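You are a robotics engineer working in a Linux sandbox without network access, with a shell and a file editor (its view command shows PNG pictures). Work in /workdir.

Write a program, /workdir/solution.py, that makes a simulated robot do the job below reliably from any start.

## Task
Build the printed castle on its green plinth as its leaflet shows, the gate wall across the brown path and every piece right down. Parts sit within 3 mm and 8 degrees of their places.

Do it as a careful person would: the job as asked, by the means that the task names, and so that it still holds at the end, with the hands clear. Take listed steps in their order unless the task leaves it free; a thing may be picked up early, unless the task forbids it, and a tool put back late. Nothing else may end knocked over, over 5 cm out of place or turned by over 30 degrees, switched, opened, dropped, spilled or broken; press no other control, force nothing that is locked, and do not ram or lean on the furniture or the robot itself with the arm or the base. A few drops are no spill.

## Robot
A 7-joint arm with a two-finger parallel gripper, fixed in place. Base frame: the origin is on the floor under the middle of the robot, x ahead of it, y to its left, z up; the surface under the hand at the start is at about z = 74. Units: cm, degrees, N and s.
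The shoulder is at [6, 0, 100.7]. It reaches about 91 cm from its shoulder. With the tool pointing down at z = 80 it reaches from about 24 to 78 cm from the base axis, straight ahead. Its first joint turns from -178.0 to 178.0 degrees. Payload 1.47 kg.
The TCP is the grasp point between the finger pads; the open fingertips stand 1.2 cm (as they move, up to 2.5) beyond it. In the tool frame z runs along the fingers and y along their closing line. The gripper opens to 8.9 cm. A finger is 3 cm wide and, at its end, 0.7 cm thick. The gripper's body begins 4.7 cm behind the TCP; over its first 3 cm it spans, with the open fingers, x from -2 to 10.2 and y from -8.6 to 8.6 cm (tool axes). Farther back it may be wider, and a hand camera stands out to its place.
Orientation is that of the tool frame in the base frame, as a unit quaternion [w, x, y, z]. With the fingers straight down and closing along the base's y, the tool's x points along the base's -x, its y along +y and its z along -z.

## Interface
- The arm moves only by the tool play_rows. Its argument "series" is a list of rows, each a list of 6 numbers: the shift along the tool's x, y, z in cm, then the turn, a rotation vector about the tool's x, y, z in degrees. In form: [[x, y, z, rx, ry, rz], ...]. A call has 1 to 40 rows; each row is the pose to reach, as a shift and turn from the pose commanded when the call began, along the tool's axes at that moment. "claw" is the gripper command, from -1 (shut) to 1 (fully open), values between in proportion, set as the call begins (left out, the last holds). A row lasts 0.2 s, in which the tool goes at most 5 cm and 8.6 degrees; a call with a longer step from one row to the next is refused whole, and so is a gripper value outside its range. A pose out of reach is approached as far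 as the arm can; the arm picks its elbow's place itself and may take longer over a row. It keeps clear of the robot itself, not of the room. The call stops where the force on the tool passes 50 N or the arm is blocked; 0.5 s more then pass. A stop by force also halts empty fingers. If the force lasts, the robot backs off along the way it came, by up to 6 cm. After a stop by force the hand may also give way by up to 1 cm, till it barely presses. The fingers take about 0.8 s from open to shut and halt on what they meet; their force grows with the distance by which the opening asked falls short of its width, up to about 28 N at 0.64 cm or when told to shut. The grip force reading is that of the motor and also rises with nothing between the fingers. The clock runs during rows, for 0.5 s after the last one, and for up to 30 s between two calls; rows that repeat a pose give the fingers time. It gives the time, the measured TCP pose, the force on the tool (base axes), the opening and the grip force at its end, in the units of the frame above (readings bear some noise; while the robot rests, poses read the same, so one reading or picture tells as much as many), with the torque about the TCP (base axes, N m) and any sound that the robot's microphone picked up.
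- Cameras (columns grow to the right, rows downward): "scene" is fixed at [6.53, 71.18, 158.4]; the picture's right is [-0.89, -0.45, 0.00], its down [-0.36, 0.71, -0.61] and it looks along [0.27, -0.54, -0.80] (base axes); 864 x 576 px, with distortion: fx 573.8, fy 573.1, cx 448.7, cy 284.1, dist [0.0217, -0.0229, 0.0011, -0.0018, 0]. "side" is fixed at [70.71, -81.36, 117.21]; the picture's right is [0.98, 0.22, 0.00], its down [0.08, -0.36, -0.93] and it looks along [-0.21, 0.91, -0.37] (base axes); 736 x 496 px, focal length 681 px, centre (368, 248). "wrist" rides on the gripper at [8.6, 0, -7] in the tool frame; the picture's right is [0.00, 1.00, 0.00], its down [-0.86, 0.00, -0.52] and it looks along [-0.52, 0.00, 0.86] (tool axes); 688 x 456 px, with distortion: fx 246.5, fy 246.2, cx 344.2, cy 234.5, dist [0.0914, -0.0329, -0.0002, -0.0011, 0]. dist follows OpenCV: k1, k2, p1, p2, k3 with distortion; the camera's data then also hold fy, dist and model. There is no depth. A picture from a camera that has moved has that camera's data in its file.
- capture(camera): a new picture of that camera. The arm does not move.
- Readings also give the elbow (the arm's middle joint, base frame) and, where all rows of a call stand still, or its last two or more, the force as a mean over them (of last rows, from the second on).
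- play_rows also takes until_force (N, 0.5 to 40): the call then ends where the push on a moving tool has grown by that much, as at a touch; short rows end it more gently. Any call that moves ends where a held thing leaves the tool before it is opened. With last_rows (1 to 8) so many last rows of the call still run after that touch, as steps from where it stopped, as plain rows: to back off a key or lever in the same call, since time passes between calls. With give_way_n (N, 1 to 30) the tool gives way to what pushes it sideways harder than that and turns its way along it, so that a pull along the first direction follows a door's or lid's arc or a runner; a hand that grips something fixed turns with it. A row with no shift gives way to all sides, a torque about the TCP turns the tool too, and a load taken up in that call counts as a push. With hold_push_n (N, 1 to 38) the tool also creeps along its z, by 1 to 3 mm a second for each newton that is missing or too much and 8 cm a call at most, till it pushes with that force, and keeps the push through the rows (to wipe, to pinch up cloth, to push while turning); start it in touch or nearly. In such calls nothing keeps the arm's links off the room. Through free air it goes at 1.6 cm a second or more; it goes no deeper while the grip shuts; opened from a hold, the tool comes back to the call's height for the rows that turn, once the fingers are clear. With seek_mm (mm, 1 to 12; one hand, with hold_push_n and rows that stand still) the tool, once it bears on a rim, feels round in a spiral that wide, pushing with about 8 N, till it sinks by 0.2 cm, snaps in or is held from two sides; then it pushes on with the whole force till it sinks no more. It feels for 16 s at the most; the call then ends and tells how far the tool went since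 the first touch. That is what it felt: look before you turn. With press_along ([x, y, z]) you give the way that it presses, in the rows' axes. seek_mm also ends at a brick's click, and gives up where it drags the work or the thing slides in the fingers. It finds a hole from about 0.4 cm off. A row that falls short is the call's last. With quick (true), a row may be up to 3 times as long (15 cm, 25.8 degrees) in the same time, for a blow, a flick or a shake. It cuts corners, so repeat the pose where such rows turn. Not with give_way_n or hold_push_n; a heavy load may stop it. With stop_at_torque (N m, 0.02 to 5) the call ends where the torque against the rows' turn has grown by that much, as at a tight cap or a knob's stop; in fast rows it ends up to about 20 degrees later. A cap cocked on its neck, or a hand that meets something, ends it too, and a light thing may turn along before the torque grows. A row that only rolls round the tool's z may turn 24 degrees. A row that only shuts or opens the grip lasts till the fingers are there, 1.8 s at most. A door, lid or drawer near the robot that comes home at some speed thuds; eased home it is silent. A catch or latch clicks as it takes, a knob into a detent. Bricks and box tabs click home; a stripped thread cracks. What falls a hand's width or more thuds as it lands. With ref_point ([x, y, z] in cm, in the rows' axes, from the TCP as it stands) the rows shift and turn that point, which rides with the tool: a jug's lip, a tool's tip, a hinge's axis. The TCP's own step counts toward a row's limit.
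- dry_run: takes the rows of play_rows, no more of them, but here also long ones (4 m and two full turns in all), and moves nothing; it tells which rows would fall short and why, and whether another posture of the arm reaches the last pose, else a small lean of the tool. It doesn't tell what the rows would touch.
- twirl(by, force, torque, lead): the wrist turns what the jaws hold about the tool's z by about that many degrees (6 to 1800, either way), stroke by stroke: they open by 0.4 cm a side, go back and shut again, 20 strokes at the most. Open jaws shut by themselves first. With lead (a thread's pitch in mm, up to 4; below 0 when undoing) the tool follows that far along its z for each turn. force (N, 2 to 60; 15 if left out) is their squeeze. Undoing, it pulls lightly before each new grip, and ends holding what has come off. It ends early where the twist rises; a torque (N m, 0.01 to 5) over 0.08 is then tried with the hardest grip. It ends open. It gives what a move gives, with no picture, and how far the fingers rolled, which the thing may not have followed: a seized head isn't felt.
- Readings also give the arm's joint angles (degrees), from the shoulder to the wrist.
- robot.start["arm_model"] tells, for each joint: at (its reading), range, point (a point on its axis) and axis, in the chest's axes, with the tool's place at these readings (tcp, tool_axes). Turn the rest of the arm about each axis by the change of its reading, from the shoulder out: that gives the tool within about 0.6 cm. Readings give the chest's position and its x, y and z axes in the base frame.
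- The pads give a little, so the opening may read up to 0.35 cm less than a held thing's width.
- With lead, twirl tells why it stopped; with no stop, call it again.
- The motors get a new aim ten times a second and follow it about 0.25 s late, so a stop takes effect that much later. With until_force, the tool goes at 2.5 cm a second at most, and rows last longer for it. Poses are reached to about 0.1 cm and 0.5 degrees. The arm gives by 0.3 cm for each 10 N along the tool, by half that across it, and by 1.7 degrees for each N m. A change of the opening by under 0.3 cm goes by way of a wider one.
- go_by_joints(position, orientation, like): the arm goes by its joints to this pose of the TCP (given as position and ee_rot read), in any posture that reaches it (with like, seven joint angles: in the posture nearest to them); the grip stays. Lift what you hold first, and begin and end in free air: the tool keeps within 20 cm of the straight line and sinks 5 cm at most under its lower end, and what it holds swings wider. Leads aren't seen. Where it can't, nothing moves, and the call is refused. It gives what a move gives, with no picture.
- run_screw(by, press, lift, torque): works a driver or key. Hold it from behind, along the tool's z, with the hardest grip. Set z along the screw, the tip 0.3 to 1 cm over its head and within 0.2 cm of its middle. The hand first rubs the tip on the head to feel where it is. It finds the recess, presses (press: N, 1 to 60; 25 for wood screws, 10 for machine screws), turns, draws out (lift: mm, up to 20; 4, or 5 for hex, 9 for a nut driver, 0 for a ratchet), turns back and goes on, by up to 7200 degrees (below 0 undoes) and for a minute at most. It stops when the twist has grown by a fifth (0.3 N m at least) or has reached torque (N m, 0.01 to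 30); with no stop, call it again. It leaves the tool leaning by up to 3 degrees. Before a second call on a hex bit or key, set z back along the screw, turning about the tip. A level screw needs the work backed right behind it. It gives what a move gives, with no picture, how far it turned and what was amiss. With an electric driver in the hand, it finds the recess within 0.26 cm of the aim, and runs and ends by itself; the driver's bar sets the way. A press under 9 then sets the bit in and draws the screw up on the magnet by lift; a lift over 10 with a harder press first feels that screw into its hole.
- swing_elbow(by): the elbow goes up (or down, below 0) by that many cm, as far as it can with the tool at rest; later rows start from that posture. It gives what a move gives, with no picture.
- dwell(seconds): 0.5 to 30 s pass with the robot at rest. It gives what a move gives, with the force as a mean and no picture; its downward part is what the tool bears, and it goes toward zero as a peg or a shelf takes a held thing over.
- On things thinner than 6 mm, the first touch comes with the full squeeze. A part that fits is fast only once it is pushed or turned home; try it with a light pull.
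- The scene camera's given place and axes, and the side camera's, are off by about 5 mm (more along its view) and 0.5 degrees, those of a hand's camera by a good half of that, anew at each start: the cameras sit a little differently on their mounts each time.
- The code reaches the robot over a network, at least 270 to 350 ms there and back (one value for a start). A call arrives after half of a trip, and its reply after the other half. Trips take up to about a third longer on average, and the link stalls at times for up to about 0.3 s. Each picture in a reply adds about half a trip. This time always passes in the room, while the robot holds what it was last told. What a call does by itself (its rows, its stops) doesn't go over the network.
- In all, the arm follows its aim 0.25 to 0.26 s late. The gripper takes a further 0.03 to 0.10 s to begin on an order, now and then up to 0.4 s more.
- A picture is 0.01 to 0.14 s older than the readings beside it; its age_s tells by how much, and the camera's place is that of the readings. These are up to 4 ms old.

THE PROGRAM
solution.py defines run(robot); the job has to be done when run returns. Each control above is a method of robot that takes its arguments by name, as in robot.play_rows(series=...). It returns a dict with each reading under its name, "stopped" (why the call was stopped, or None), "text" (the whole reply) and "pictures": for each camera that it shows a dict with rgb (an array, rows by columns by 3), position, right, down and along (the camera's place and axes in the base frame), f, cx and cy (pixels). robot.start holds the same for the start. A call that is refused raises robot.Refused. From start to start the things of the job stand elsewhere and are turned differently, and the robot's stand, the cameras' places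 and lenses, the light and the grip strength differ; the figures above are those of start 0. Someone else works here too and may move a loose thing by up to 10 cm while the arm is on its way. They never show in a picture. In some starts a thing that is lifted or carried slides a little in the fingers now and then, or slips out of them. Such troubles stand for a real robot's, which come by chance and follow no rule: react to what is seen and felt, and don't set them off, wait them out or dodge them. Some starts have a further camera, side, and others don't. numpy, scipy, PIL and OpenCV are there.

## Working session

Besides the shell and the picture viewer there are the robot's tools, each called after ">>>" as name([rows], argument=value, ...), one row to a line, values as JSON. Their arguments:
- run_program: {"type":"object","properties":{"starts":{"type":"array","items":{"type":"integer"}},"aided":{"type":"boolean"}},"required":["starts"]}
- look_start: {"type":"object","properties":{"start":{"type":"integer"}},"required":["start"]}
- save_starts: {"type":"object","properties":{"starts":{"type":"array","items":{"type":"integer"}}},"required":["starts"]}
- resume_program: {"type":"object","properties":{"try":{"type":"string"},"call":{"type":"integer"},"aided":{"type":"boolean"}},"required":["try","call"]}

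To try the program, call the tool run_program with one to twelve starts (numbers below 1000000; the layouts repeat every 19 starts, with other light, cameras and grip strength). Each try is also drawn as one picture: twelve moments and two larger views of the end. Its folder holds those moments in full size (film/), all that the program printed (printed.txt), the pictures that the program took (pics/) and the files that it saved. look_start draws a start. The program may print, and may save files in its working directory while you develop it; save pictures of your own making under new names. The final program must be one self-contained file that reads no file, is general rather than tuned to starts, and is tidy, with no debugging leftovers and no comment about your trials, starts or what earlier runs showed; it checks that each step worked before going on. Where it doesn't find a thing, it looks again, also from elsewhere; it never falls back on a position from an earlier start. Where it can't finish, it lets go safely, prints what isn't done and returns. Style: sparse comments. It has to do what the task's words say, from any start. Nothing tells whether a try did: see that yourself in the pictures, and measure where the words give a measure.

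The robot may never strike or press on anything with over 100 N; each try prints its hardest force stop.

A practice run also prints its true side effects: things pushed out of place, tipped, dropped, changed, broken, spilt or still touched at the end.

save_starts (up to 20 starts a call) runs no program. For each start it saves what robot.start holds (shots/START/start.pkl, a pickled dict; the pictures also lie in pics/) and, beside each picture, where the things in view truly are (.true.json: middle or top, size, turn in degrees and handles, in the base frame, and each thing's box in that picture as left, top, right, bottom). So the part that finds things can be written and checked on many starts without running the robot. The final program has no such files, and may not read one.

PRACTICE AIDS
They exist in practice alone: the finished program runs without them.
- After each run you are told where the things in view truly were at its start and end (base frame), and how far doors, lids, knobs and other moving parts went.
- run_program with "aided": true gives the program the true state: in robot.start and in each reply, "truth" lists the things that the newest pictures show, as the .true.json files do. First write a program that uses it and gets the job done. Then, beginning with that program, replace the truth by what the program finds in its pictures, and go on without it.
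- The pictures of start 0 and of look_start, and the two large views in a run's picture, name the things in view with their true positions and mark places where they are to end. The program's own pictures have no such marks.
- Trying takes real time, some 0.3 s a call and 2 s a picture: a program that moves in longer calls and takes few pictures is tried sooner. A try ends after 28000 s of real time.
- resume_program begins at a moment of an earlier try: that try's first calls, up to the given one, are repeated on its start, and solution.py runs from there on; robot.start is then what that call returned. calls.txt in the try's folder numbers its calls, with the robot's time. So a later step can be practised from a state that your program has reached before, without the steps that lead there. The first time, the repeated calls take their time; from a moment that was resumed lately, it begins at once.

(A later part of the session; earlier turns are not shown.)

View /workdir/v/m1.png

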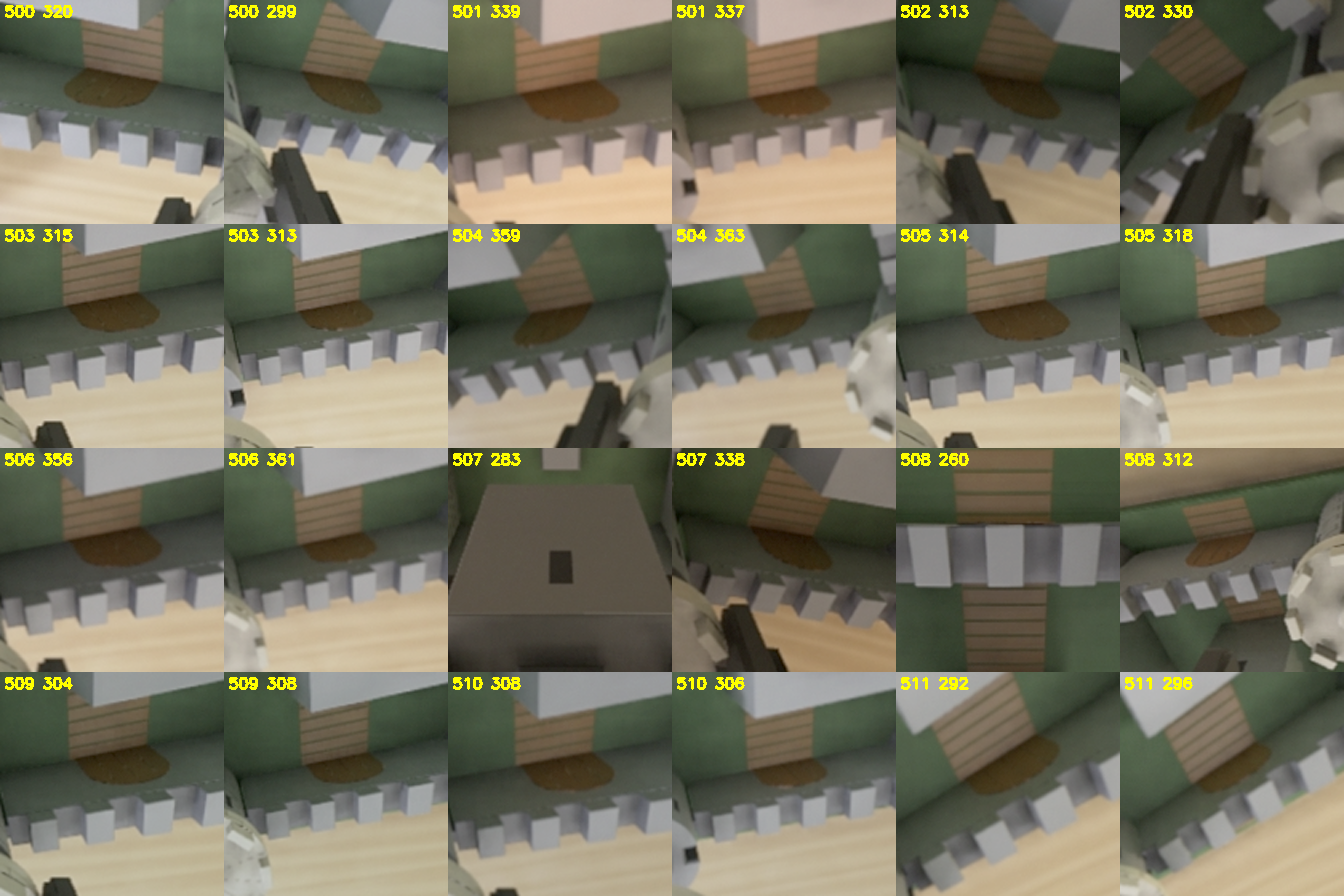

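>>> run_program(starts=[512,513,514,515,516,517,518,519,520,521,522,523])

```text
start 512: the program ran to its end; ended at 862 s after 454 calls; force stops 0; side effects: none; picture: runs/041_start512/film.png
truly, at the start (base frame, cm): castle plinth middle [51.6, 25.3, 75.3], turned -40.0 degrees; round tower middle [18.5, 53.5, 77.9], turned 111.0 degrees; tower battlement middle [30.2, 29.8, 75.2], turned 56.0 degrees; pointed turret middle [23.7, 40.7, 77.0], turned 44.0 degrees; round tower middle [31.5, 17.5, 77.9], turned -111.0 degrees; tower battlement middle [7.8, 37.5, 75.2], turned 143.0 degrees; pointed turret middle [27.5, 46.4, 77.0], turned 87.0 degrees; round tower middle [18.3, 32.1, 77.9], turned 70.0 degrees; tower battlement middle [35.7, 37.7, 75.2], turned 58.0 degrees; pointed turret middle [11.4, 44.3, 77.0], turned 34.0 degrees; round tower middle [44.9, 60.6, 77.9], turned 143.0 degrees; tower battlement middle [48.6, 48.2, 75.2], turned -49.0 degrees; pointed turret middle [29.5, 63.4, 77.0], turned -152.0 degrees; plain wall middle [60.8, 2.2, 76.6], turned -56.0 degrees; plain wall middle [63.9, 6.9, 76.6], turned -36.0 degrees; plain wall middle [77.7, 15.2, 76.6], turned 55.0 degrees
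truly, at the end (base frame, cm): castle plinth middle [51.6, 25.3, 75.3], turned -40.0 degrees; round tower middle [41.1, 24.4, 79.5], turned 141.0 degrees; tower battlement middle [50.8, 35.9, 83.8], turned 50.0 degrees; pointed turret middle [50.8, 35.9, 87.1], turned 50.0 degrees; round tower middle [62.2, 26.3, 79.5], turned -40.0 degrees; tower battlement middle [52.7, 14.8, 83.8], turned 50.0 degrees; pointed turret middle [62.3, 26.3, 87.1], turned 50.0 degrees; round tower middle [50.7, 35.9, 79.5], turned 140.0 degrees; tower battlement middle [62.3, 26.3, 83.8], turned 50.0 degrees; pointed turret middle [52.7, 14.8, 87.1], turned -40.0 degrees; round tower middle [52.6, 14.8, 79.5], turned 140.0 degrees; tower battlement middle [41.1, 24.4, 83.8], turned -130.0 degrees; pointed turret middle [41.2, 24.4, 87.1], turned 139.0 degrees; plain wall middle [56.5, 31.1, 78.2], turned -40.0 degrees; plain wall middle [46.0, 30.2, 78.2], turned 50.0 degrees; plain wall middle [57.5, 20.6, 78.2], turned 50.0 degrees
Setback: the turret wasn't where it had been.
The castle stands.

start 513: the program ran to its end; ended at 897 s after 468 calls; force stops 0; side effects: none; picture: runs/041_start513/film.png
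truly, at the start (base frame, cm): castle plinth middle [52.7, 18.7, 75.3], turned -45.0 degrees; round tower middle [57.8, 33.9, 77.9], turned -142.0 degrees; tower battlement middle [31.3, 44.1, 75.2], turned -144.0 degrees; pointed turret middle [33.2, 22.5, 77.0], turned 98.0 degrees; round tower middle [36.4, 10.1, 77.9], turned -122.0 degrees; tower battlement middle [27.2, 30.8, 75.2], turned 112.0 degrees; pointed turret middle [15.8, 31.5, 77.0], turned 42.0 degrees; round tower middle [39.7, 48.3, 77.9], turned -69.0 degrees; tower battlement middle [36.0, 34.4, 75.2], turned 120.0 degrees; pointed turret middle [19.4, 47.3, 77.0], turned -81.0 degrees; round tower middle [48.6, 41.0, 77.9], turned -91.0 degrees; tower battlement middle [32.8, 56.2, 75.2], turned -174.0 degrees; pointed turret middle [8.7, 37.2, 77.0], turned -121.0 degrees; plain wall middle [64.4, -8.7, 76.6], turned 127.0 degrees; plain wall middle [68.6, -2.7, 76.6], turned 124.0 degrees; plain wall middle [74.9, 12.0, 76.6], turned 79.0 degrees
truly, at the end (base frame, cm): castle plinth middle [52.7, 18.7, 75.3], turned -45.0 degrees; round tower middle [63.3, 18.7, 79.5], turned -135.0 degrees; tower battlement middle [42.2, 18.7, 83.8], turned 179.0 degrees; pointed turret middle [63.3, 18.7, 87.1], turned 135.0 degrees; round tower middle [52.7, 29.3, 79.5], turned -135.0 degrees; tower battlement middle [52.8, 29.3, 83.8], turned 45.0 degrees; pointed turret middle [52.8, 29.3, 87.1], turned -44.0 degrees; round tower middle [52.7, 8.1, 79.5], turned -45.0 degrees; tower battlement middle [63.3, 18.7, 83.8], turned 90.0 degrees; pointed turret middle [42.2, 18.8, 87.1], turned -135.0 degrees; round tower middle [42.1, 18.7, 79.5], turned -45.0 degrees; tower battlement middle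 [52.7, 8.2, 83.8], turned 135.0 degrees; pointed turret middle [52.8, 8.2, 87.1], turned 135.0 degrees; plain wall middle [58.1, 13.5, 78.2], turned -135.0 degrees; plain wall middle [47.5, 24.1, 78.2], turned -135.0 degrees; plain wall middle [58.1, 24.0, 78.2], turned -45.0 degrees
The tower has slipped out of the fingers.
Setback: the battlement wasn't where it had been.
The castle stands.

start 514: the program ran to its end; ended at 1139 s after 585 calls; force stops 0; side effects: none; picture: runs/041_start514/film.png
truly, at the start (base frame, cm): castle plinth middle [55.5, 1.0, 75.3], turned -90.0 degrees; round tower middle [38.2, 24.8, 77.9], turned 103.0 degrees; tower battlement middle [37.6, 4.6, 75.2], turned 148.0 degrees; pointed turret middle [75.2, 43.3, 77.0], turned 179.0 degrees; round tower middle [36.6, 39.9, 77.9], turned -117.0 degrees; tower battlement middle [59.6, 29.4, 75.2], turned 136.0 degrees; pointed turret middle [68.5, 46.1, 77.0], turned 1.0 degrees; round tower middle [61.4, 20.8, 77.9], turned -93.0 degrees; tower battlement middle [60.7, 46.6, 75.2], turned 10.0 degrees; pointed turret middle [46.4, 18.4, 77.0], turned 151.0 degrees; round tower middle [80.0, 35.5, 77.9], turned -29.0 degrees; tower battlement middle [77.3, 22.6, 75.2], turned 141.0 degrees; pointed turret middle [47.4, 25.3, 77.0], turned 147.0 degrees; plain wall middle [52.0, -20.0, 76.6], turned 77.0 degrees; plain wall middle [59.7, -26.1, 76.6], turned -92.0 degrees; plain wall middle [70.0, -15.2, 76.6], turned -150.0 degrees
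truly, at the end (base frame, cm): castle plinth middle [55.5, 1.0, 75.3], turned -90.0 degrees; round tower middle [63.0, 8.5, 79.5], turned 90.0 degrees; tower battlement middle [63.0, -6.4, 83.8], turned 180.0 degrees; pointed turret middle [48.1, -6.4, 87.1], turned 90.0 degrees; round tower middle [48.0, 8.5, 79.5], turned -90.0 degrees; tower battlement middle [63.1, 8.5, 83.8], turned 135.0 degrees; pointed turret middle [48.1, 8.6, 87.1], turned 2.0 degrees; round tower middle [63.0, -6.4, 79.5], turned -90.0 degrees; tower battlement middle [48.1, -6.4, 83.8], turned -45.0 degrees; pointed turret middle [63.1, -6.4, 87.1], turned 87.0 degrees; round tower middle [48.0, -6.5, 79.5], turned 0.0 degrees; tower battlement middle [48.1, 8.6, 83.8], turned 135.0 degrees; pointed turret middle [63.1, 8.5, 87.1], turned 91.0 degrees; plain wall middle [63.0, 1.0, 78.2], turned -90.0 degrees; plain wall middle [55.6, -6.4, 78.2], turned 0.0 degrees; plain wall middle [55.6, 8.6, 78.2], turned 180.0 degrees
The tower has slipped out of the fingers.
The roof has slipped out of the fingers.
The flag has slipped out of the fingers.
The castle stands.

start 515: the program ran to its end; ended at 949 s after 494 calls; force stops 0; side effects: none; picture: runs/041_start515/film.png
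truly, at the start (base frame, cm): castle plinth middle [52.5, 19.5, 75.3], turned -44.0 degrees; round tower middle [45.5, 3.9, 77.9], turned 124.0 degrees; tower battlement middle [21.6, 24.1, 75.2], turned -171.0 degrees; pointed turret middle [29.8, 50.7, 77.0], turned 46.0 degrees; round tower middle [32.6, 22.8, 77.9], turned -111.0 degrees; tower battlement middle [11.7, 38.3, 75.2], turned -7.0 degrees; pointed turret middle [47.3, 36.1, 77.0], turned 16.0 degrees; round tower middle [16.7, 47.0, 77.9], turned -157.0 degrees; tower battlement middle [43.5, 46.9, 75.2], turned 16.0 degrees; pointed turret middle [52.1, 61.9, 77.0], turned 13.0 degrees; round tower middle [56.9, 36.0, 77.9], turned -136.0 degrees; tower battlement middle [39.2, 33.2, 75.2], turned -58.0 degrees; pointed turret middle [45.3, 56.5, 77.0], turned -45.0 degrees; plain wall middle [64.0, -0.5, 76.6], turned -22.0 degrees; plain wall middle [67.9, 6.7, 76.6], turned -40.0 degrees; plain wall middle [78.7, 9.6, 76.6], turned -126.0 degrees
truly, at the end (base frame, cm): castle plinth middle [52.5, 19.5, 75.3], turned -44.0 degrees; round tower middle [52.4, 30.1, 79.5], turned 136.0 degrees; tower battlement middle [42.0, 19.4, 83.8], turned 136.0 degrees; pointed turret middle [42.0, 19.4, 87.1], turned 46.0 degrees; round tower middle [41.9, 19.3, 79.5], turned -134.0 degrees; tower battlement middle [52.7, 9.0, 83.8], turned -89.0 degrees; pointed turret middle [63.2, 19.7, 87.1], turned -45.0 degrees; round tower middle [52.7, 8.9, 79.5], turned -134.0 degrees; tower battlement middle [52.4, 30.2, 83.8], turned -45.0 degrees; pointed turret middle [52.8, 9.0, 87.1], turned -44.0 degrees; round tower middle [63.1, 19.7, 79.5], turned 135.0 degrees; tower battlement middle [63.2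, 19.7, 83.8], turned -89.0 degrees; pointed turret middle [52.4, 30.2, 87.1], turned -44.0 degrees; plain wall middle [47.2, 24.8, 78.2], turned 46.0 degrees; plain wall middle [57.8, 24.9, 78.2], turned -44.0 degrees; plain wall middle [57.9, 14.4, 78.2], turned -134.0 degrees
Setback: the tower wasn't where it had been.
The castle stands.

start 516: the program ran to its end; ended at 909 s after 445 calls; force stops 0; side effects: none; picture: runs/041_start516/film.png
truly, at the start (base frame, cm): castle plinth middle [40.0, 5.2, 75.3], turned -93.0 degrees; round tower middle [23.1, -0.4, 77.9], turned 149.0 degrees; tower battlement middle [28.8, 23.6, 75.2], turned -103.0 degrees; pointed turret middle [23.7, 16.3, 77.0], turned 153.0 degrees; round tower middle [35.1, 52.9, 77.9], turned -46.0 degrees; tower battlement middle [62.1, 35.7, 75.2], turned -112.0 degrees; pointed turret middle [23.4, 50.3, 77.0], turned -129.0 degrees; round tower middle [48.9, 37.5, 77.9], turned -59.0 degrees; tower battlement middle [31.4, 42.4, 75.2], turned 75.0 degrees; pointed turret middle [59.3, 43.8, 77.0], turned -172.0 degrees; round tower middle [42.2, 22.2, 77.9], turned 100.0 degrees; tower battlement middle [44.1, 45.9, 75.2], turned -134.0 degrees; pointed turret middle [33.6, 31.2, 77.0], turned 21.0 degrees; plain wall middle [33.4, -16.6, 76.6], turned -70.0 degrees; plain wall middle [40.4, -14.4, 76.6], turned -83.0 degrees; plain wall middle [55.0, -16.4, 76.6], turned -132.0 degrees
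truly, at the end (base frame, cm): castle plinth middle [40.0, 5.2, 75.3], turned -93.0 degrees; round tower middle [32.9, 13.0, 79.5], turned 178.0 degrees; tower battlement middle [47.2, -2.6, 83.8], turned 177.0 degrees; pointed turret middle [48.0, 12.4, 87.1], turned -2.0 degrees; round tower middle [32.2, -1.9, 79.5], turned -93.0 degrees; tower battlement middle [32.9, 13.1, 83.8], turned -137.0 degrees; pointed turret middle [32.2, -2.0, 87.1], turned 177.0 degrees; round tower middle [47.9, 12.3, 79.5], turned -93.0 degrees; tower battlement middle [47.9, 12.3, 83.8], turned 42.0 degrees; pointed turret middle [33.0, 13.1, 87.1], turned 176.0 degrees; round tower middle [47.2, -2.6, 79.5], turned 87.0 degrees; tower battlement middle [32.2, -1.9, 83.8], turned 177.0 degrees; pointed turret middle [47.2, -2.6, 87.1], turned -2.0 degrees; plain wall middle [47.5, 4.9, 78.2], turned 87.0 degrees; plain wall middle [39.7, -2.3, 78.2], turned -3.0 degrees; plain wall middle [40.4, 12.7, 78.2], turned 177.0 degrees
Setback: the keep wasn't where it had been.
The castle stands.

start 517: the program ran to its end; ended at 498 s after 259 calls; force stops 0; side effects: none; picture: runs/041_start517/film.png
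truly, at the start (base frame, cm): castle plinth middle [59.8, 25.8, 75.3], turned -45.0 degrees; round tower middle [46.5, 37.6, 77.9], turned -18.0 degrees; tower battlement middle [36.9, 29.6, 75.2], turned -72.0 degrees; pointed turret middle [41.1, 21.2, 77.0], turned 158.0 degrees; round tower middle [29.6, 35.8, 77.9], turned 160.0 degrees; tower battlement middle [67.8, 43.2, 75.2], turned 112.0 degrees; pointed turret middle [34.8, 53.2, 77.0], turned 158.0 degrees; round tower middle [53.2, 64.2, 77.9], turned 150.0 degrees; tower battlement middle [41.0, 44.0, 75.2], turned -55.0 degrees; pointed turret middle [24.7, 42.0, 77.0], turned -95.0 degrees; round tower middle [57.0, 46.1, 77.9], turned 168.0 degrees; tower battlement middle [51.4, 53.7, 75.2], turned -142.0 degrees; pointed turret middle [24.3, 57.0, 77.0], turned -40.0 degrees; plain wall middle [70.2, 6.5, 76.6], turned 135.0 degrees; plain wall middle [73.5, 11.0, 76.6], turned -50.0 degrees; plain wall middle [88.9, 17.7, 76.6], turned -59.0 degrees
truly, at the end (base frame, cm): castle plinth middle [59.8, 25.8, 75.3], turned -45.0 degrees; round tower middle [70.4, 25.8, 79.5], turned 45.0 degrees; tower battlement middle [36.9, 29.6, 75.2], turned -72.0 degrees; pointed turret middle [41.1, 21.2, 77.0], turned 158.0 degrees; round tower middle [29.6, 35.8, 77.9], turned 160.0 degrees; tower battlement middle [39.7, 64.5, 75.2], turned 90.0 degrees; pointed turret middle [34.8, 53.2, 77.0], turned 158.0 degrees; round tower middle [53.2, 64.2, 77.9], turned 150.0 degrees; tower battlement middle [41.0, 44.0, 75.2], turned -55.0 degrees; pointed turret middle [24.7, 42.0, 77.0], turned -95.0 degrees; round tower middle [50.9, 42.8, 76.2], turned 110.0 degrees; tower battlement middle [51.4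, 53.7, 75.2], turned -142.0 degrees; pointed turret middle [24.3, 57.0, 77.0], turned -40.0 degrees; plain wall middle [70.2, 6.5, 76.6], turned 135.0 degrees; plain wall middle [73.5, 11.0, 76.6], turned -50.0 degrees; plain wall middle [88.9, 17.7, 76.6], turned -59.0 degrees
The tower has slipped out of the fingers.
Setback: there is no free way.
Setback: there is no free way.
Setback: there is no free way.
Setback: there is no free way.
Setback: there is no free way.
Not in place: tower, tower, tower, wall, wall, wall, gate wall, keep, battlement, battlement, battlement, battlement, turret, turret, turret, turret, storey, roof, flag.

start 518: the program ran to its end; ended at 918 s after 453 calls; force stops 0; side effects: none; picture: runs/041_start518/film.png
truly, at the start (base frame, cm): castle plinth middle [55.5, 1.0, 75.3], turned -90.0 degrees; round tower middle [45.6, 41.2, 77.9], turned -178.0 degrees; tower battlement middle [38.5, 26.9, 75.2], turned -91.0 degrees; pointed turret middle [39.0, 43.6, 77.0], turned 63.0 degrees; round tower middle [46.2, 21.6, 77.9], turned -96.0 degrees; tower battlement middle [59.4, 26.5, 75.2], turned -89.0 degrees; pointed turret middle [60.9, 19.0, 77.0], turned 69.0 degrees; round tower middle [64.0, 40.0, 77.9], turned 133.0 degrees; tower battlement middle [38.3, 16.0, 75.2], turned -168.0 degrees; pointed turret middle [54.4, 16.8, 77.0], turned 140.0 degrees; round tower middle [68.3, 19.1, 77.9], turned 172.0 degrees; tower battlement middle [80.5, 29.2, 75.2], turned 22.0 degrees; pointed turret middle [70.2, 29.9, 77.0], turned -67.0 degrees; plain wall middle [43.7, -28.3, 76.6], turned -4.0 degrees; plain wall middle [50.4, -14.3, 76.6], turned 26.0 degrees; plain wall middle [69.8, -16.8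, 76.6], turned -114.0 degrees
truly, at the end (base frame, cm): castle plinth middle [55.5, 1.0, 75.3], turned -90.0 degrees; round tower middle [48.0, 8.6, 79.5], turned -180.0 degrees; tower battlement middle [48.1, 8.6, 83.8], turned -135.0 degrees; pointed turret middle [48.1, -6.4, 87.1], turned 1.0 degrees; round tower middle [63.0, 8.5, 79.5], turned -90.0 degrees; tower battlement middle [63.1, 8.5, 83.8], turned -135.0 degrees; pointed turret middle [63.1, 8.5, 87.1], turned 0.0 degrees; round tower middle [48.0, -6.4, 79.5], turned 90.0 degrees; tower battlement middle [63.1, -6.4, 83.8], turned -180.0 degrees; pointed turret middle [63.1, -6.4, 87.1], turned 90.0 degrees; round tower middle [63.0, -6.4, 79.5], turned -180.0 degrees; tower battlement middle [48.1, -6.4, 83.8], turned 0.0 degrees; pointed turret middle [48.1, 8.6, 87.1], turned -91.0 degrees; plain wall middle [55.6, 8.5, 78.2], turned 0.0 degrees; plain wall middle [55.6, -6.4, 78.2], turned -180.0 degrees; plain wall middle [63.0, 1.1, 78.2], turned -90.0 degrees
Setback: the tower wasn't where it had been.
The castle stands.

start 519: the program ran to its end; ended at 863 s after 447 calls; force stops 0; side effects: none; picture: runs/041_start519/film.png
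truly, at the start (base frame, cm): castle plinth middle [55.5, 11.0, 75.3], turned -90.0 degrees; round tower middle [74.0, 38.0, 77.9], turned -73.0 degrees; tower battlement middle [64.8, 36.7, 75.2], turned -98.0 degrees; pointed turret middle [68.4, 26.8, 77.0], turned 72.0 degrees; round tower middle [38.0, 15.2, 77.9], turned -141.0 degrees; tower battlement middle [45.4, 52.4, 75.2], turned 79.0 degrees; pointed turret middle [70.6, 47.4, 77.0], turned 75.0 degrees; round tower middle [39.8, 39.3, 77.9], turned -61.0 degrees; tower battlement middle [53.8, 38.4, 75.2], turned 161.0 degrees; pointed turret middle [38.4, 22.7, 77.0], turned -37.0 degrees; round tower middle [56.0, 27.9, 77.9], turned -163.0 degrees; tower battlement middle [70.5, 8.4, 75.2], turned -91.0 degrees; pointed turret middle [54.7, 47.0, 77.0], turned 129.0 degrees; plain wall middle [38.8, -0.3, 76.6], turned -107.0 degrees; plain wall middle [54.0, -16.2, 76.6], turned -47.0 degrees; plain wall middle [61.5, -12.6, 76.6], turned -83.0 degrees
truly, at the end (base frame, cm): castle plinth middle [55.5, 11.0, 75.3], turned -90.0 degrees; round tower middle [48.0, 3.6, 79.5], turned -90.0 degrees; tower battlement middle [48.1, 18.6, 83.8], turned -135.0 degrees; pointed turret middle [63.1, 3.6, 87.1], turned 90.0 degrees; round tower middle [63.0, 18.6, 79.5], turned -180.0 degrees; tower battlement middle [48.1, 3.6, 83.8], turned 45.0 degrees; pointed turret middle [48.1, 3.6, 87.1], turned 0.0 degrees; round tower middle [48.0, 18.6, 79.5], turned -90.0 degrees; tower battlement middle [63.1, 18.6, 83.8], turned 135.0 degrees; pointed turret middle [63.1, 18.6, 87.1], turned -91.0 degrees; round tower middle [63.0, 3.6, 79.5], turned 180.0 degrees; tower battlement middle [63.1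, 3.6, 83.8], turned -90.0 degrees; pointed turret middle [48.1, 18.6, 87.1], turned 90.0 degrees; plain wall middle [63.0, 11.1, 78.2], turned -90.0 degrees; plain wall middle [55.6, 18.6, 78.2], turned 0.0 degrees; plain wall middle [55.6, 3.6, 78.2], turned 0.0 degrees
The turret has slipped out of the fingers.
The castle stands.

start 520: the program ran to its end; ended at 936 s after 474 calls; force stops 0; side effects: none; picture: runs/041_start520/film.png
truly, at the start (base frame, cm): castle plinth middle [56.2, 29.3, 75.3], turned -45.0 degrees; round tower middle [37.3, 53.9, 77.9], turned 33.0 degrees; tower battlement middle [29.6, 37.4, 75.2], turned 53.0 degrees; pointed turret middle [34.6, 43.7, 77.0], turned -2.0 degrees; round tower middle [17.9, 50.2, 77.9], turned -171.0 degrees; tower battlement middle [28.4, 66.6, 75.2], turned -95.0 degrees; pointed turret middle [38.8, 24.1, 77.0], turned 112.0 degrees; round tower middle [48.9, 49.0, 77.9], turned 28.0 degrees; tower battlement middle [41.8, 38.3, 75.2], turned -92.0 degrees; pointed turret middle [26.3, 54.1, 77.0], turned 8.0 degrees; round tower middle [39.9, 75.0, 77.9], turned 42.0 degrees; tower battlement middle [54.9, 62.5, 75.2], turned -152.0 degrees; pointed turret middle [41.6, 59.9, 77.0], turned 2.0 degrees; plain wall middle [64.9, 10.4, 76.6], turned -40.0 degrees; plain wall middle [69.4, 11.4, 76.6], turned -41.0 degrees; plain wall middle [77.8, 25.6, 76.6], turned 174.0 degrees
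truly, at the end (base frame, cm): castle plinth middle [56.2, 29.3, 75.3], turned -45.0 degrees; round tower middle [56.3, 40.0, 79.5], turned 45.0 degrees; tower battlement middle [56.3, 40.0, 83.8], turned 45.0 degrees; pointed turret middle [66.9, 29.4, 87.1], turned -45.0 degrees; round tower middle [45.6, 29.4, 79.5], turned -134.0 degrees; tower battlement middle [45.7, 29.4, 83.8], turned -135.0 degrees; pointed turret middle [56.4, 40.0, 87.1], turned 45.0 degrees; round tower middle [66.9, 29.3, 79.5], turned 45.0 degrees; tower battlement middle [66.9, 29.4, 83.8], turned 180.0 degrees; pointed turret middle [56.3, 18.8, 87.1], turned -46.0 degrees; round tower middle [56.3, 18.8, 79.5], turned 45.0 degrees; tower battlement middle [56.3, 18.8, 83.8], turned 180.0 degrees; pointed turret middle [45.7, 29.4, 87.1], turned 45.0 degrees; plain wall middle [51.0, 34.7, 78.2], turned 45.0 degrees; plain wall middle [61.6, 24.1, 78.2], turned 44.0 degrees; plain wall middle [61.6, 34.6, 78.2], turned 135.0 degrees
The turret has slipped out of the fingers.
The castle stands.

start 521: the program ran to its end; ended at 1003 s after 528 calls; force stops 0; side effects: none; picture: runs/041_start521/film.png
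truly, at the start (base frame, cm): castle plinth middle [41.1, 34.5, 75.3], turned -39.0 degrees; round tower middle [16.5, 38.2, 77.9], turned 118.0 degrees; tower battlement middle [11.8, 44.3, 75.2], turned -45.0 degrees; pointed turret middle [1.5, 47.3, 77.0], turned 161.0 degrees; round tower middle [34.4, 71.8, 77.9], turned -103.0 degrees; tower battlement middle [9.2, 52.4, 75.2], turned 150.0 degrees; pointed turret middle [6.6, 62.3, 77.0], turned -69.0 degrees; round tower middle [17.9, 68.8, 77.9], turned -124.0 degrees; tower battlement middle [24.2, 43.6, 75.2], turned -32.0 degrees; pointed turret middle [29.4, 23.4, 77.0], turned -86.0 degrees; round tower middle [31.6, 50.4, 77.9], turned 69.0 degrees; tower battlement middle [26.8, 56.1, 75.2], turned -51.0 degrees; pointed turret middle [17.6, 59.5, 77.0], turned -158.0 degrees; plain wall middle [56.9, 20.9, 76.6], turned -37.0 degrees; plain wall middle [61.2, 5.6, 76.6], turned -121.0 degrees; plain wall middle [61.4, 25.4, 76.6], turned 155.0 degrees
truly, at the end (base frame, cm): castle plinth middle [41.1, 34.5, 75.3], turned -39.0 degrees; round tower middle [40.0, 45.1, 79.5], turned 141.0 degrees; tower battlement middle [30.6, 33.4, 83.8], turned -39.0 degrees; pointed turret middle [30.6, 33.5, 87.1], turned 141.0 degrees; round tower middle [42.2, 24.0, 79.5], turned -129.0 degrees; tower battlement middle [42.3, 24.0, 83.8], turned 97.0 degrees; pointed turret middle [42.3, 24.0, 87.1], turned -129.0 degrees; round tower middle [30.6, 33.4, 79.5], turned -129.0 degrees; tower battlement middle [51.7, 35.7, 83.8], turned -84.0 degrees; pointed turret middle [51.7, 35.7, 87.1], turned -129.0 degrees; round tower middle [51.6, 35.7, 79.5], turned 51.0 degrees; tower battlement middle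 [40.0, 45.0, 83.8], turned -84.0 degrees; pointed turret middle [40.0, 45.1, 87.1], turned 141.0 degrees; plain wall middle [45.8, 40.3, 78.2], turned -39.0 degrees; plain wall middle [47.0, 29.9, 78.2], turned -129.0 degrees; plain wall middle [35.3, 39.2, 78.2], turned -129.0 degrees
The keep has slipped out of the fingers.
The battlement has slipped out of the fingers.
The turret has slipped out of the fingers.
The castle stands.

start 522: the program ran to its end; ended at 1257 s after 618 calls; force stops 0; side effects: none; picture: runs/041_start522/film.png
truly, at the start (base frame, cm): castle plinth middle [49.1, 29.3, 75.3], turned -45.0 degrees; round tower middle [25.4, 31.4, 77.9], turned 86.0 degrees; tower battlement middle [4.8, 51.9, 75.2], turned 99.0 degrees; pointed turret middle [32.0, 25.8, 77.0], turned -168.0 degrees; round tower middle [40.5, 55.1, 77.9], turned -103.0 degrees; tower battlement middle [28.0, 62.4, 75.2], turned -145.0 degrees; pointed turret middle [48.0, 65.0, 77.0], turned -85.0 degrees; round tower middle [15.4, 42.1, 77.9], turned -2.0 degrees; tower battlement middle [35.5, 48.3, 75.2], turned -38.0 degrees; pointed turret middle [19.0, 49.8, 77.0], turned -56.0 degrees; round tower middle [60.0, 44.3, 77.9], turned 176.0 degrees; tower battlement middle [27.6, 42.2, 75.2], turned 58.0 degrees; pointed turret middle [35.3, 37.8, 77.0], turned -66.0 degrees; plain wall middle [57.4, 0.7, 76.6], turned -111.0 degrees; plain wall middle [61.0, 13.0, 76.6], turned -69.0 degrees; plain wall middle [71.5, 22.2, 76.6], turned -100.0 degrees
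truly, at the end (base frame, cm): castle plinth middle [49.1, 29.3, 75.3], turned -45.0 degrees; round tower middle [49.2, 18.7, 79.5], turned 135.0 degrees; tower battlement middle [49.2, 18.8, 83.8], turned 45.0 degrees; pointed turret middle [49.3, 40.0, 87.1], turned 45.0 degrees; round tower middle [59.8, 29.3, 79.5], turned -45.0 degrees; tower battlement middle [38.6, 29.4, 83.8], turned 178.0 degrees; pointed turret middle [49.3, 18.8, 87.1], turned -135.0 degrees; round tower middle [38.6, 29.4, 79.5], turned 45.0 degrees; tower battlement middle [59.8, 29.3, 83.8], turned -90.0 degrees; pointed turret middle [38.6, 29.4, 87.1], turned -136.0 degrees; round tower middle [49.2, 40.0, 79.5], turned 135.0 degrees; tower battlement middle [49.2, 40.0, 83.8], turned 0.0 degrees; pointed turret middle [59.7, 29.3, 87.1], turned -136.0 degrees; plain wall middle [54.5, 24.0, 78.2], turned -135.0 degrees; plain wall middle [54.5, 34.6, 78.2], turned -45.0 degrees; plain wall middle [43.8, 34.7, 78.2], turned -135.0 degrees
The tower has slipped out of the fingers.
The tower has slipped out of the fingers.
The wall has slipped out of the fingers.
The wall has slipped out of the fingers.
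The castle stands.

start 523: the program ran to its end; ended at 926 s after 487 calls; force stops 0; side effects: none; picture: runs/041_start523/film.png
truly, at the start (base frame, cm): castle plinth middle [49.1, 29.3, 75.3], turned -45.0 degrees; round tower middle [35.5, 21.1, 77.9], turned 178.0 degrees; tower battlement middle [35.2, 56.1, 75.2], turned 20.0 degrees; pointed turret middle [48.7, 55.7, 77.0], turned -79.0 degrees; round tower middle [21.2, 36.7, 77.9], turned -94.0 degrees; tower battlement middle [28.9, 32.2, 75.2], turned 179.0 degrees; pointed turret middle [15.2, 41.3, 77.0], turned 166.0 degrees; round tower middle [64.2, 39.5, 77.9], turned -64.0 degrees; tower battlement middle [26.1, 62.2, 75.2], turned -47.0 degrees; pointed turret middle [55.3, 48.3, 77.0], turned -139.0 degrees; round tower middle [29.2, 46.7, 77.9], turned 4.0 degrees; tower battlement middle [46.3, 70.2, 75.2], turned -55.0 degrees; pointed turret middle [22.4, 56.0, 77.0], turned 122.0 degrees; plain wall middle [60.2, 10.5, 76.6], turned -34.0 degrees; plain wall middle [65.9, 15.1, 76.6], turned -20.0 degrees; plain wall middle [71.2, 20.2, 76.6], turned -55.0 degrees
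truly, at the end (base frame, cm): castle plinth middle [49.1, 29.3, 75.3], turned -45.0 degrees; round tower middle [59.8, 29.4, 79.5], turned -135.0 degrees; tower battlement middle [49.3, 39.9, 83.8], turned 0.0 degrees; pointed turret middle [49.3, 39.9, 87.1], turned -135.0 degrees; round tower middle [49.2, 18.7, 79.5], turned -46.0 degrees; tower battlement middle [59.8, 29.4, 83.8], turned -180.0 degrees; pointed turret middle [38.7, 29.4, 87.1], turned 135.0 degrees; round tower middle [49.2, 40.0, 79.5], turned -45.0 degrees; tower battlement middle [38.6, 29.4, 83.8], turned -90.0 degrees; pointed turret middle [59.8, 29.4, 87.1], turned -135.0 degrees; round tower middle [38.6, 29.4, 79.5], turned 45.0 degrees; tower battlement middle [49.2, 18.8, 83.8], turned -90.0 degrees; pointed turret middle [49.3, 18.8, 87.1], turned 45.0 degrees; plain wall middle [54.5, 34.7, 78.2], turned -45.0 degrees; plain wall middle [44.0, 34.7, 78.2], turned 45.0 degrees; plain wall middle [54.5, 24.1, 78.2], turned 45.0 degrees
The keep has slipped out of the fingers.
The turret has slipped out of the fingers.
The castle stands.
```

View /workdir/runs/041_start517/film.png

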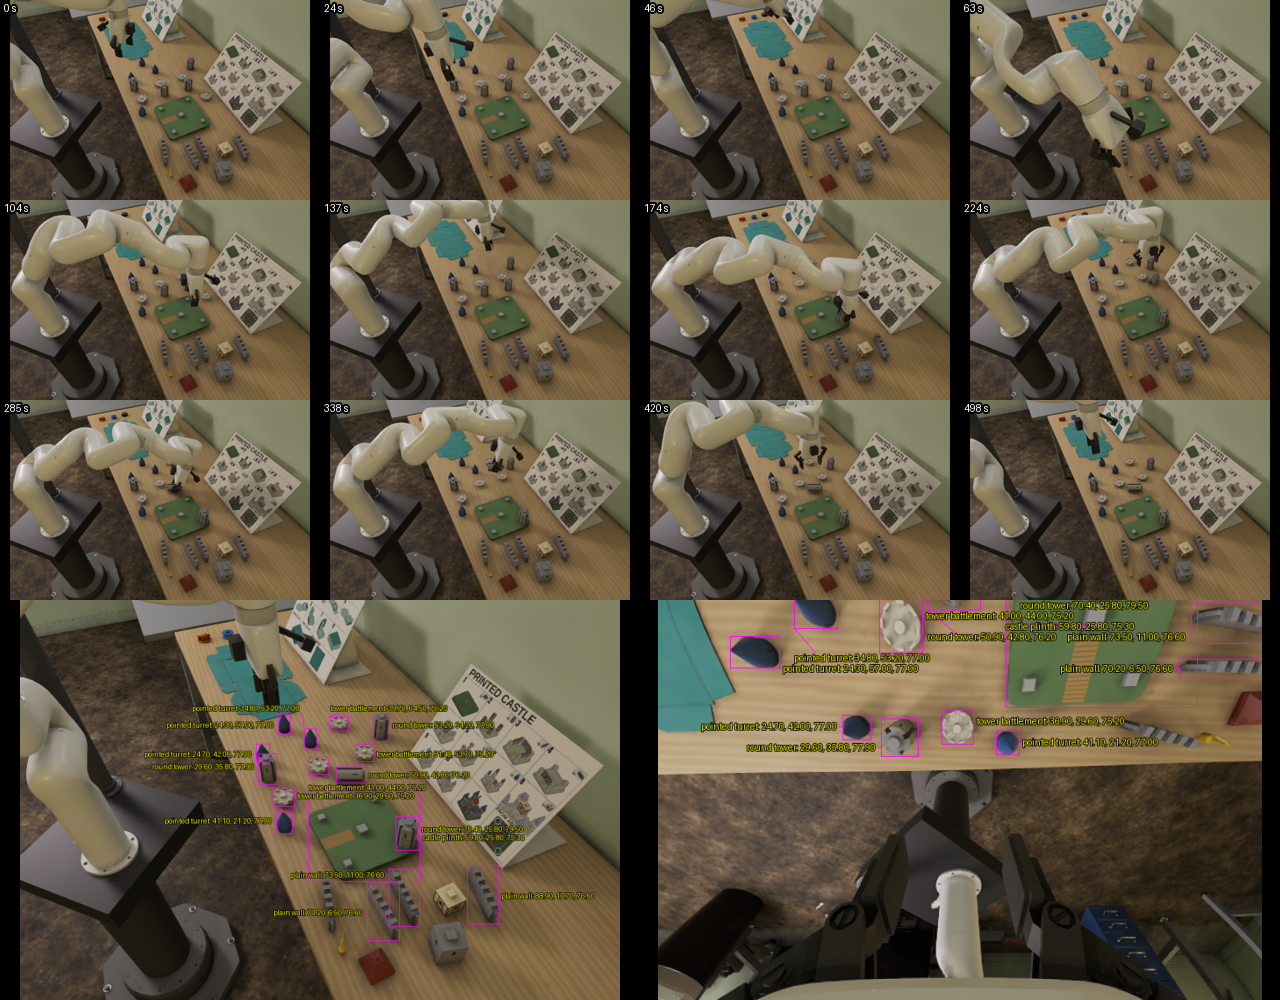

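```bash
cd /workdir; cat runs/041_start517/calls.txt | awk '{printf "%s %s %s | ", $1,$2,$4} END {print ""}'; ls dev dev/src; wc -l dev/src/*; cat dev/mk.sh; cat dev/trace.py
```

```text
1 1.1 play_rows | 2 4.7 go_by_joints | 3 6.2 play_rows | 4 10.9 play_rows | 5 12.4 swing_elbow | 6 12.8 capture | 7 14.5 play_rows | 8 16.3 play_rows | 9 16.6 capture | 10 18.4 play_rows | 11 20.1 play_rows | 12 20.4 capture | 13 22.1 play_rows | 14 23.9 play_rows | 15 24.2 capture | 16 25.9 play_rows | 17 27.5 play_rows | 18 27.9 capture | 19 29.6 play_rows | 20 31.3 play_rows | 21 31.7 capture | 22 33.4 play_rows | 23 35.0 play_rows | 24 36.5 swing_elbow | 25 36.9 capture | 26 38.6 play_rows | 27 40.5 play_rows | 28 40.8 capture | 29 42.5 play_rows | 30 44.2 play_rows | 31 44.6 capture | 32 46.2 play_rows | 33 47.9 play_rows | 34 48.4 capture | 35 50.0 play_rows | 36 51.7 play_rows | 37 52.1 capture | 38 53.8 play_rows | 39 55.5 play_rows | 40 55.8 capture | 41 57.5 play_rows | 42 59.1 play_rows | 43 59.5 capture | 44 61.2 play_rows | 45 62.9 play_rows | 46 63.3 capture | 47 65.0 play_rows | 48 66.6 play_rows | 49 67.0 capture | 50 68.7 play_rows | 51 70.3 play_rows | 52 71.5 swing_elbow | 53 71.8 capture | 54 93.1 play_rows | 55 98.3 play_rows | 56 98.7 capture | 57 100.4 play_rows | 58 104.2 play_rows | 59 104.6 capture | 60 106.3 play_rows | 61 110.1 play_rows | 62 110.6 capture | 63 118.0 play_rows | 64 121.7 play_rows | 65 123.4 play_rows | 66 123.8 capture | 67 126.8 play_rows | 68 127.3 capture | 69 129.5 play_rows | 70 129.8 capture | 71 136.7 play_rows | 72 138.6 play_rows | 73 138.9 capture | 74 140.8 play_rows | 75 142.4 play_rows | 76 144.1 play_rows | 77 147.1 play_rows | 78 150.1 play_rows | 79 150.4 capture | 80 154.5 play_rows | 81 155.1 capture | 82 157.6 play_rows |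 83 158.0 capture | 84 164.5 play_rows | 85 164.9 capture | 86 169.1 play_rows | 87 169.4 capture | 88 171.1 play_rows | 89 171.5 capture | 90 174.0 play_rows | 91 176.1 play_rows | 92 177.8 play_rows | 93 178.1 capture | 94 179.8 play_rows | 95 182.7 play_rows | 96 184.1 play_rows | 97 184.4 capture | 98 188.7 play_rows | 99 189.1 capture | 100 191.3 play_rows | 101 191.6 capture | 102 194.5 play_rows | 103 196.0 play_rows | 104 198.3 play_rows | 105 198.6 capture | 106 200.3 play_rows | 107 204.2 play_rows | 108 204.5 capture | 109 206.6 play_rows | 110 206.9 capture | 111 208.6 play_rows | 112 212.5 play_rows | 113 212.9 capture | 114 224.1 play_rows | 115 226.9 play_rows | 116 228.4 play_rows | 117 228.8 capture | 118 232.6 play_rows | 119 233.0 capture | 120 235.1 play_rows | 121 235.5 capture | 122 240.2 play_rows | 123 242.3 play_rows | 124 242.6 capture | 125 244.4 play_rows | 126 246.0 play_rows | 127 247.6 play_rows | 128 249.5 play_rows | 129 253.4 play_rows | 130 253.8 capture | 131 255.5 play_rows | 132 259.4 play_rows | 133 259.8 capture | 134 261.5 play_rows | 135 263.2 play_rows | 136 263.5 capture | 137 265.1 play_rows | 138 269.0 play_rows | 139 269.3 capture | 140 272.0 play_rows | 141 276.5 play_rows | 142 278.2 play_rows | 143 278.6 capture | 144 282.5 play_rows | 145 282.8 capture | 146 285.0 play_rows | 147 285.4 capture | 148 288.9 play_rows | 149 291.0 play_rows | 150 291.3 capture | 151 293.2 play_rows | 152 294.7 play_rows | 153 296.6 play_rows | 154 298.7 play_rows | 155 302.5 play_rows | 156 302.9 capture | 157 304.6 play_rows | 158 308.5 play_rows | 159 308.8 capture | 160 310.6 play_rows | 161 312.3 play_rows | 162 312.6 capture | 163 314.3 play_rows | 164 318.2 play_rows | 165 318.6 capture | 166 321.3 play_rows | 167 325.8 play_rows | 168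 327.4 play_rows | 169 327.8 capture | 170 331.6 play_rows | 171 332.0 capture | 172 334.1 play_rows | 173 334.5 capture | 174 338.1 play_rows | 175 340.2 play_rows | 176 340.6 capture | 177 342.4 play_rows | 178 344.0 play_rows | 179 345.6 play_rows | 180 347.8 play_rows | 181 351.7 play_rows | 182 352.1 capture | 183 353.9 play_rows | 184 357.8 play_rows | 185 358.1 capture | 186 359.8 play_rows | 187 361.6 play_rows | 188 361.9 capture | 189 363.7 play_rows | 190 367.7 play_rows | 191 368.0 capture | 192 370.7 play_rows | 193 375.2 play_rows | 194 376.9 play_rows | 195 377.2 capture | 196 381.1 play_rows | 197 381.6 capture | 198 383.7 play_rows | 199 384.1 capture | 200 387.7 play_rows | 201 389.8 play_rows | 202 390.2 capture | 203 392.2 play_rows | 204 393.8 play_rows | 205 395.4 play_rows | 206 397.3 play_rows | 207 401.1 play_rows | 208 401.6 capture | 209 403.3 play_rows | 210 407.1 play_rows | 211 407.5 capture | 212 409.2 play_rows | 213 410.9 play_rows | 214 411.3 capture | 215 412.9 play_rows | 216 416.9 play_rows | 217 417.2 capture | 218 419.8 play_rows | 219 424.3 play_rows | 220 425.9 play_rows | 221 426.3 capture | 222 430.2 play_rows | 223 430.5 capture | 224 432.6 play_rows | 225 433.0 capture | 226 436.6 play_rows | 227 438.7 play_rows | 228 439.1 capture | 229 440.9 play_rows | 230 442.4 play_rows | 231 444.2 play_rows | 232 446.1 play_rows | 233 450.0 play_rows | 234 450.4 capture | 235 452.1 play_rows | 236 456.1 play_rows | 237 456.5 capture | 238 458.1 play_rows | 239 459.8 play_rows | 240 460.2 capture | 241 461.9 play_rows | 242 465.8 play_rows | 243 466.1 capture | 244 468.6 play_rows | 245 473.1 play_rows | 246 474.8 play_rows | 247 475.2 capture | 248 479.1 play_rows | 249 479.5 capture | 250 481.6 play_rows | 251 482.0 capture | 252 485.7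 play_rows | 253 487.8 play_rows | 254 488.1 capture | 255 489.9 play_rows | 256 491.5 play_rows | 257 493.1 play_rows | 258 495.0 play_rows | 259 498.0 play_rows | 
dev:
base0.py
cal.pkl
dims.py
drop.py
e1.py
e2.py
e3.py
e4.py
e5.py
ed.py
final.py
final_solution.py
found0.pkl
found1.pkl
found2.pkl
found3.pkl
found4.pkl
found5.pkl
found6.pkl
found7.pkl
found8.pkl
found9.pkl
geo.py
lib.py
mk.sh
src
src_v11
src_v14
src_v15
src_v16
src_v17
src_v18
sum.sh
tr.sh
trace.py
view.py
x0.py
x1.py
x2.py
x3.py
xs.py

dev/src:
a_head.py
b_parts.py
c_vision.py
d_search.py
d_tumbled.py
e_arm.py
f_plan.py
g_scene.py
h_build.py
   114 dev/src/a_head.py
   222 dev/src/b_parts.py
   286 dev/src/c_vision.py
   273 dev/src/d_search.py
   131 dev/src/d_tumbled.py
   142 dev/src/e_arm.py
   331 dev/src/f_plan.py
   333 dev/src/g_scene.py
   324 dev/src/h_build.py
  2156 total
#!/bin/bash
cd /workdir
cat dev/src/[a-y]_*.py dev/trace.py $1 > solution.py
python3 -m py_compile solution.py && wc -l solution.py
import pickle as _pickle, time as _time
_T0 = _time.time()
def _fmt(a):
    if isinstance(a, dict) and "ee_rot" in a:
        extra = [l for l in a["text"].split("\n") if not l.startswith(("time", "position", "ee_rot", "contact_force", "torque", "opening", "gripper_force", "joint", "elbow", "chest"))]
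        return "t=%.1f F=%s op=%.2f g=%.0f q=%s stop=%s %s" % (a["time"], a["contact_force"], a["opening"], a["gripper_force"], np.round(a["joint angles"]).astype(int).tolist(), a["stopped"], extra or "")
    if isinstance(a, Pose):
        return "<%.2f %.2f %.2f yaw %.1f tilt %.1f>" % (*a.t, a.yaw, a.tilt)
    if isinstance(a, np.ndarray):
        return str(np.round(a.astype(float), 2).tolist())
    if isinstance(a, (float, np.floating)):
        return "%.2f" % a
    if isinstance(a, (list, tuple)):
        return "[" + " ".join(_fmt(x) for x in a) + "]"
    return str(a)
_LOG = []
def trace(*args):
    if args[0] == "pickle":
        _pickle.dump(args[2], open(args[1] + ".pkl", "wb"))
        return
    with open("trace.txt", "a") as f:
        print("%4.0f" % (_time.time() - _T0), *[_fmt(a) for a in args], file=f)



_STATE = None
_KN = {k.name: k for k in (PLINTH, TOWER, WALL, KEEP, BATTLEMENT, TURRET, STOREY, ROOF, FLAG, LEAFLET)}
def _enc(p):
    return p and (p.kind.name, p.pose.R.tolist(), p.pose.t.tolist(), float(p.door))
def _dec(e):
    return e and Part(_KN[e[0]], Pose(np.array(e[1]), e[2]), e[3])
def dump(b):
    state = dict(time=b.arm.reply["time"], mount=(b.mount.R.tolist(), b.mount.t.tolist()), plinth=_enc(b.plinth), fixed=[_enc(p) for p in b.fixed],
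                 loose=[_enc(p) for p in b.loose], slots=[_enc(s.part) for s in b.slots], spots=b.spots.round(1).tolist(), bench=b.bench[::9].round(1).tolist(),
                 doubts=[np.array(d).tolist() for d in b.doubts], clutter=b.planner.clutter.round(1).tolist(), start={k: b.robot.start[k] for k in ("arm_model", "chest axes", "chest position")})
    _pickle.dump(state, open("state_%04d.pkl" % state["time"], "wb"))
    trace("dump", "%04d" % state["time"])
def restore(b):
    s = _STATE
    if s:
        b.mount = Pose(np.array(s["mount"][0]), s["mount"][1]); b.plinth = _dec(s["plinth"]); b.fixed = [_dec(e) for e in s["fixed"]]
        b.loose = [_dec(e) for e in s["loose"]]; b.spots = np.array(s["spots"]); b.planner.clutter = np.array(s["clutter"]).reshape(-1, 3)
        for slot, e in zip(b.slots, s["slots"]): slot.part = _dec(e)
        b.bench = np.array(s.get('bench', []))
        b.doubts = [np.array(d) for d in s.get('doubts', [])]
        b.planner.tall = skins(b.fixed)
```

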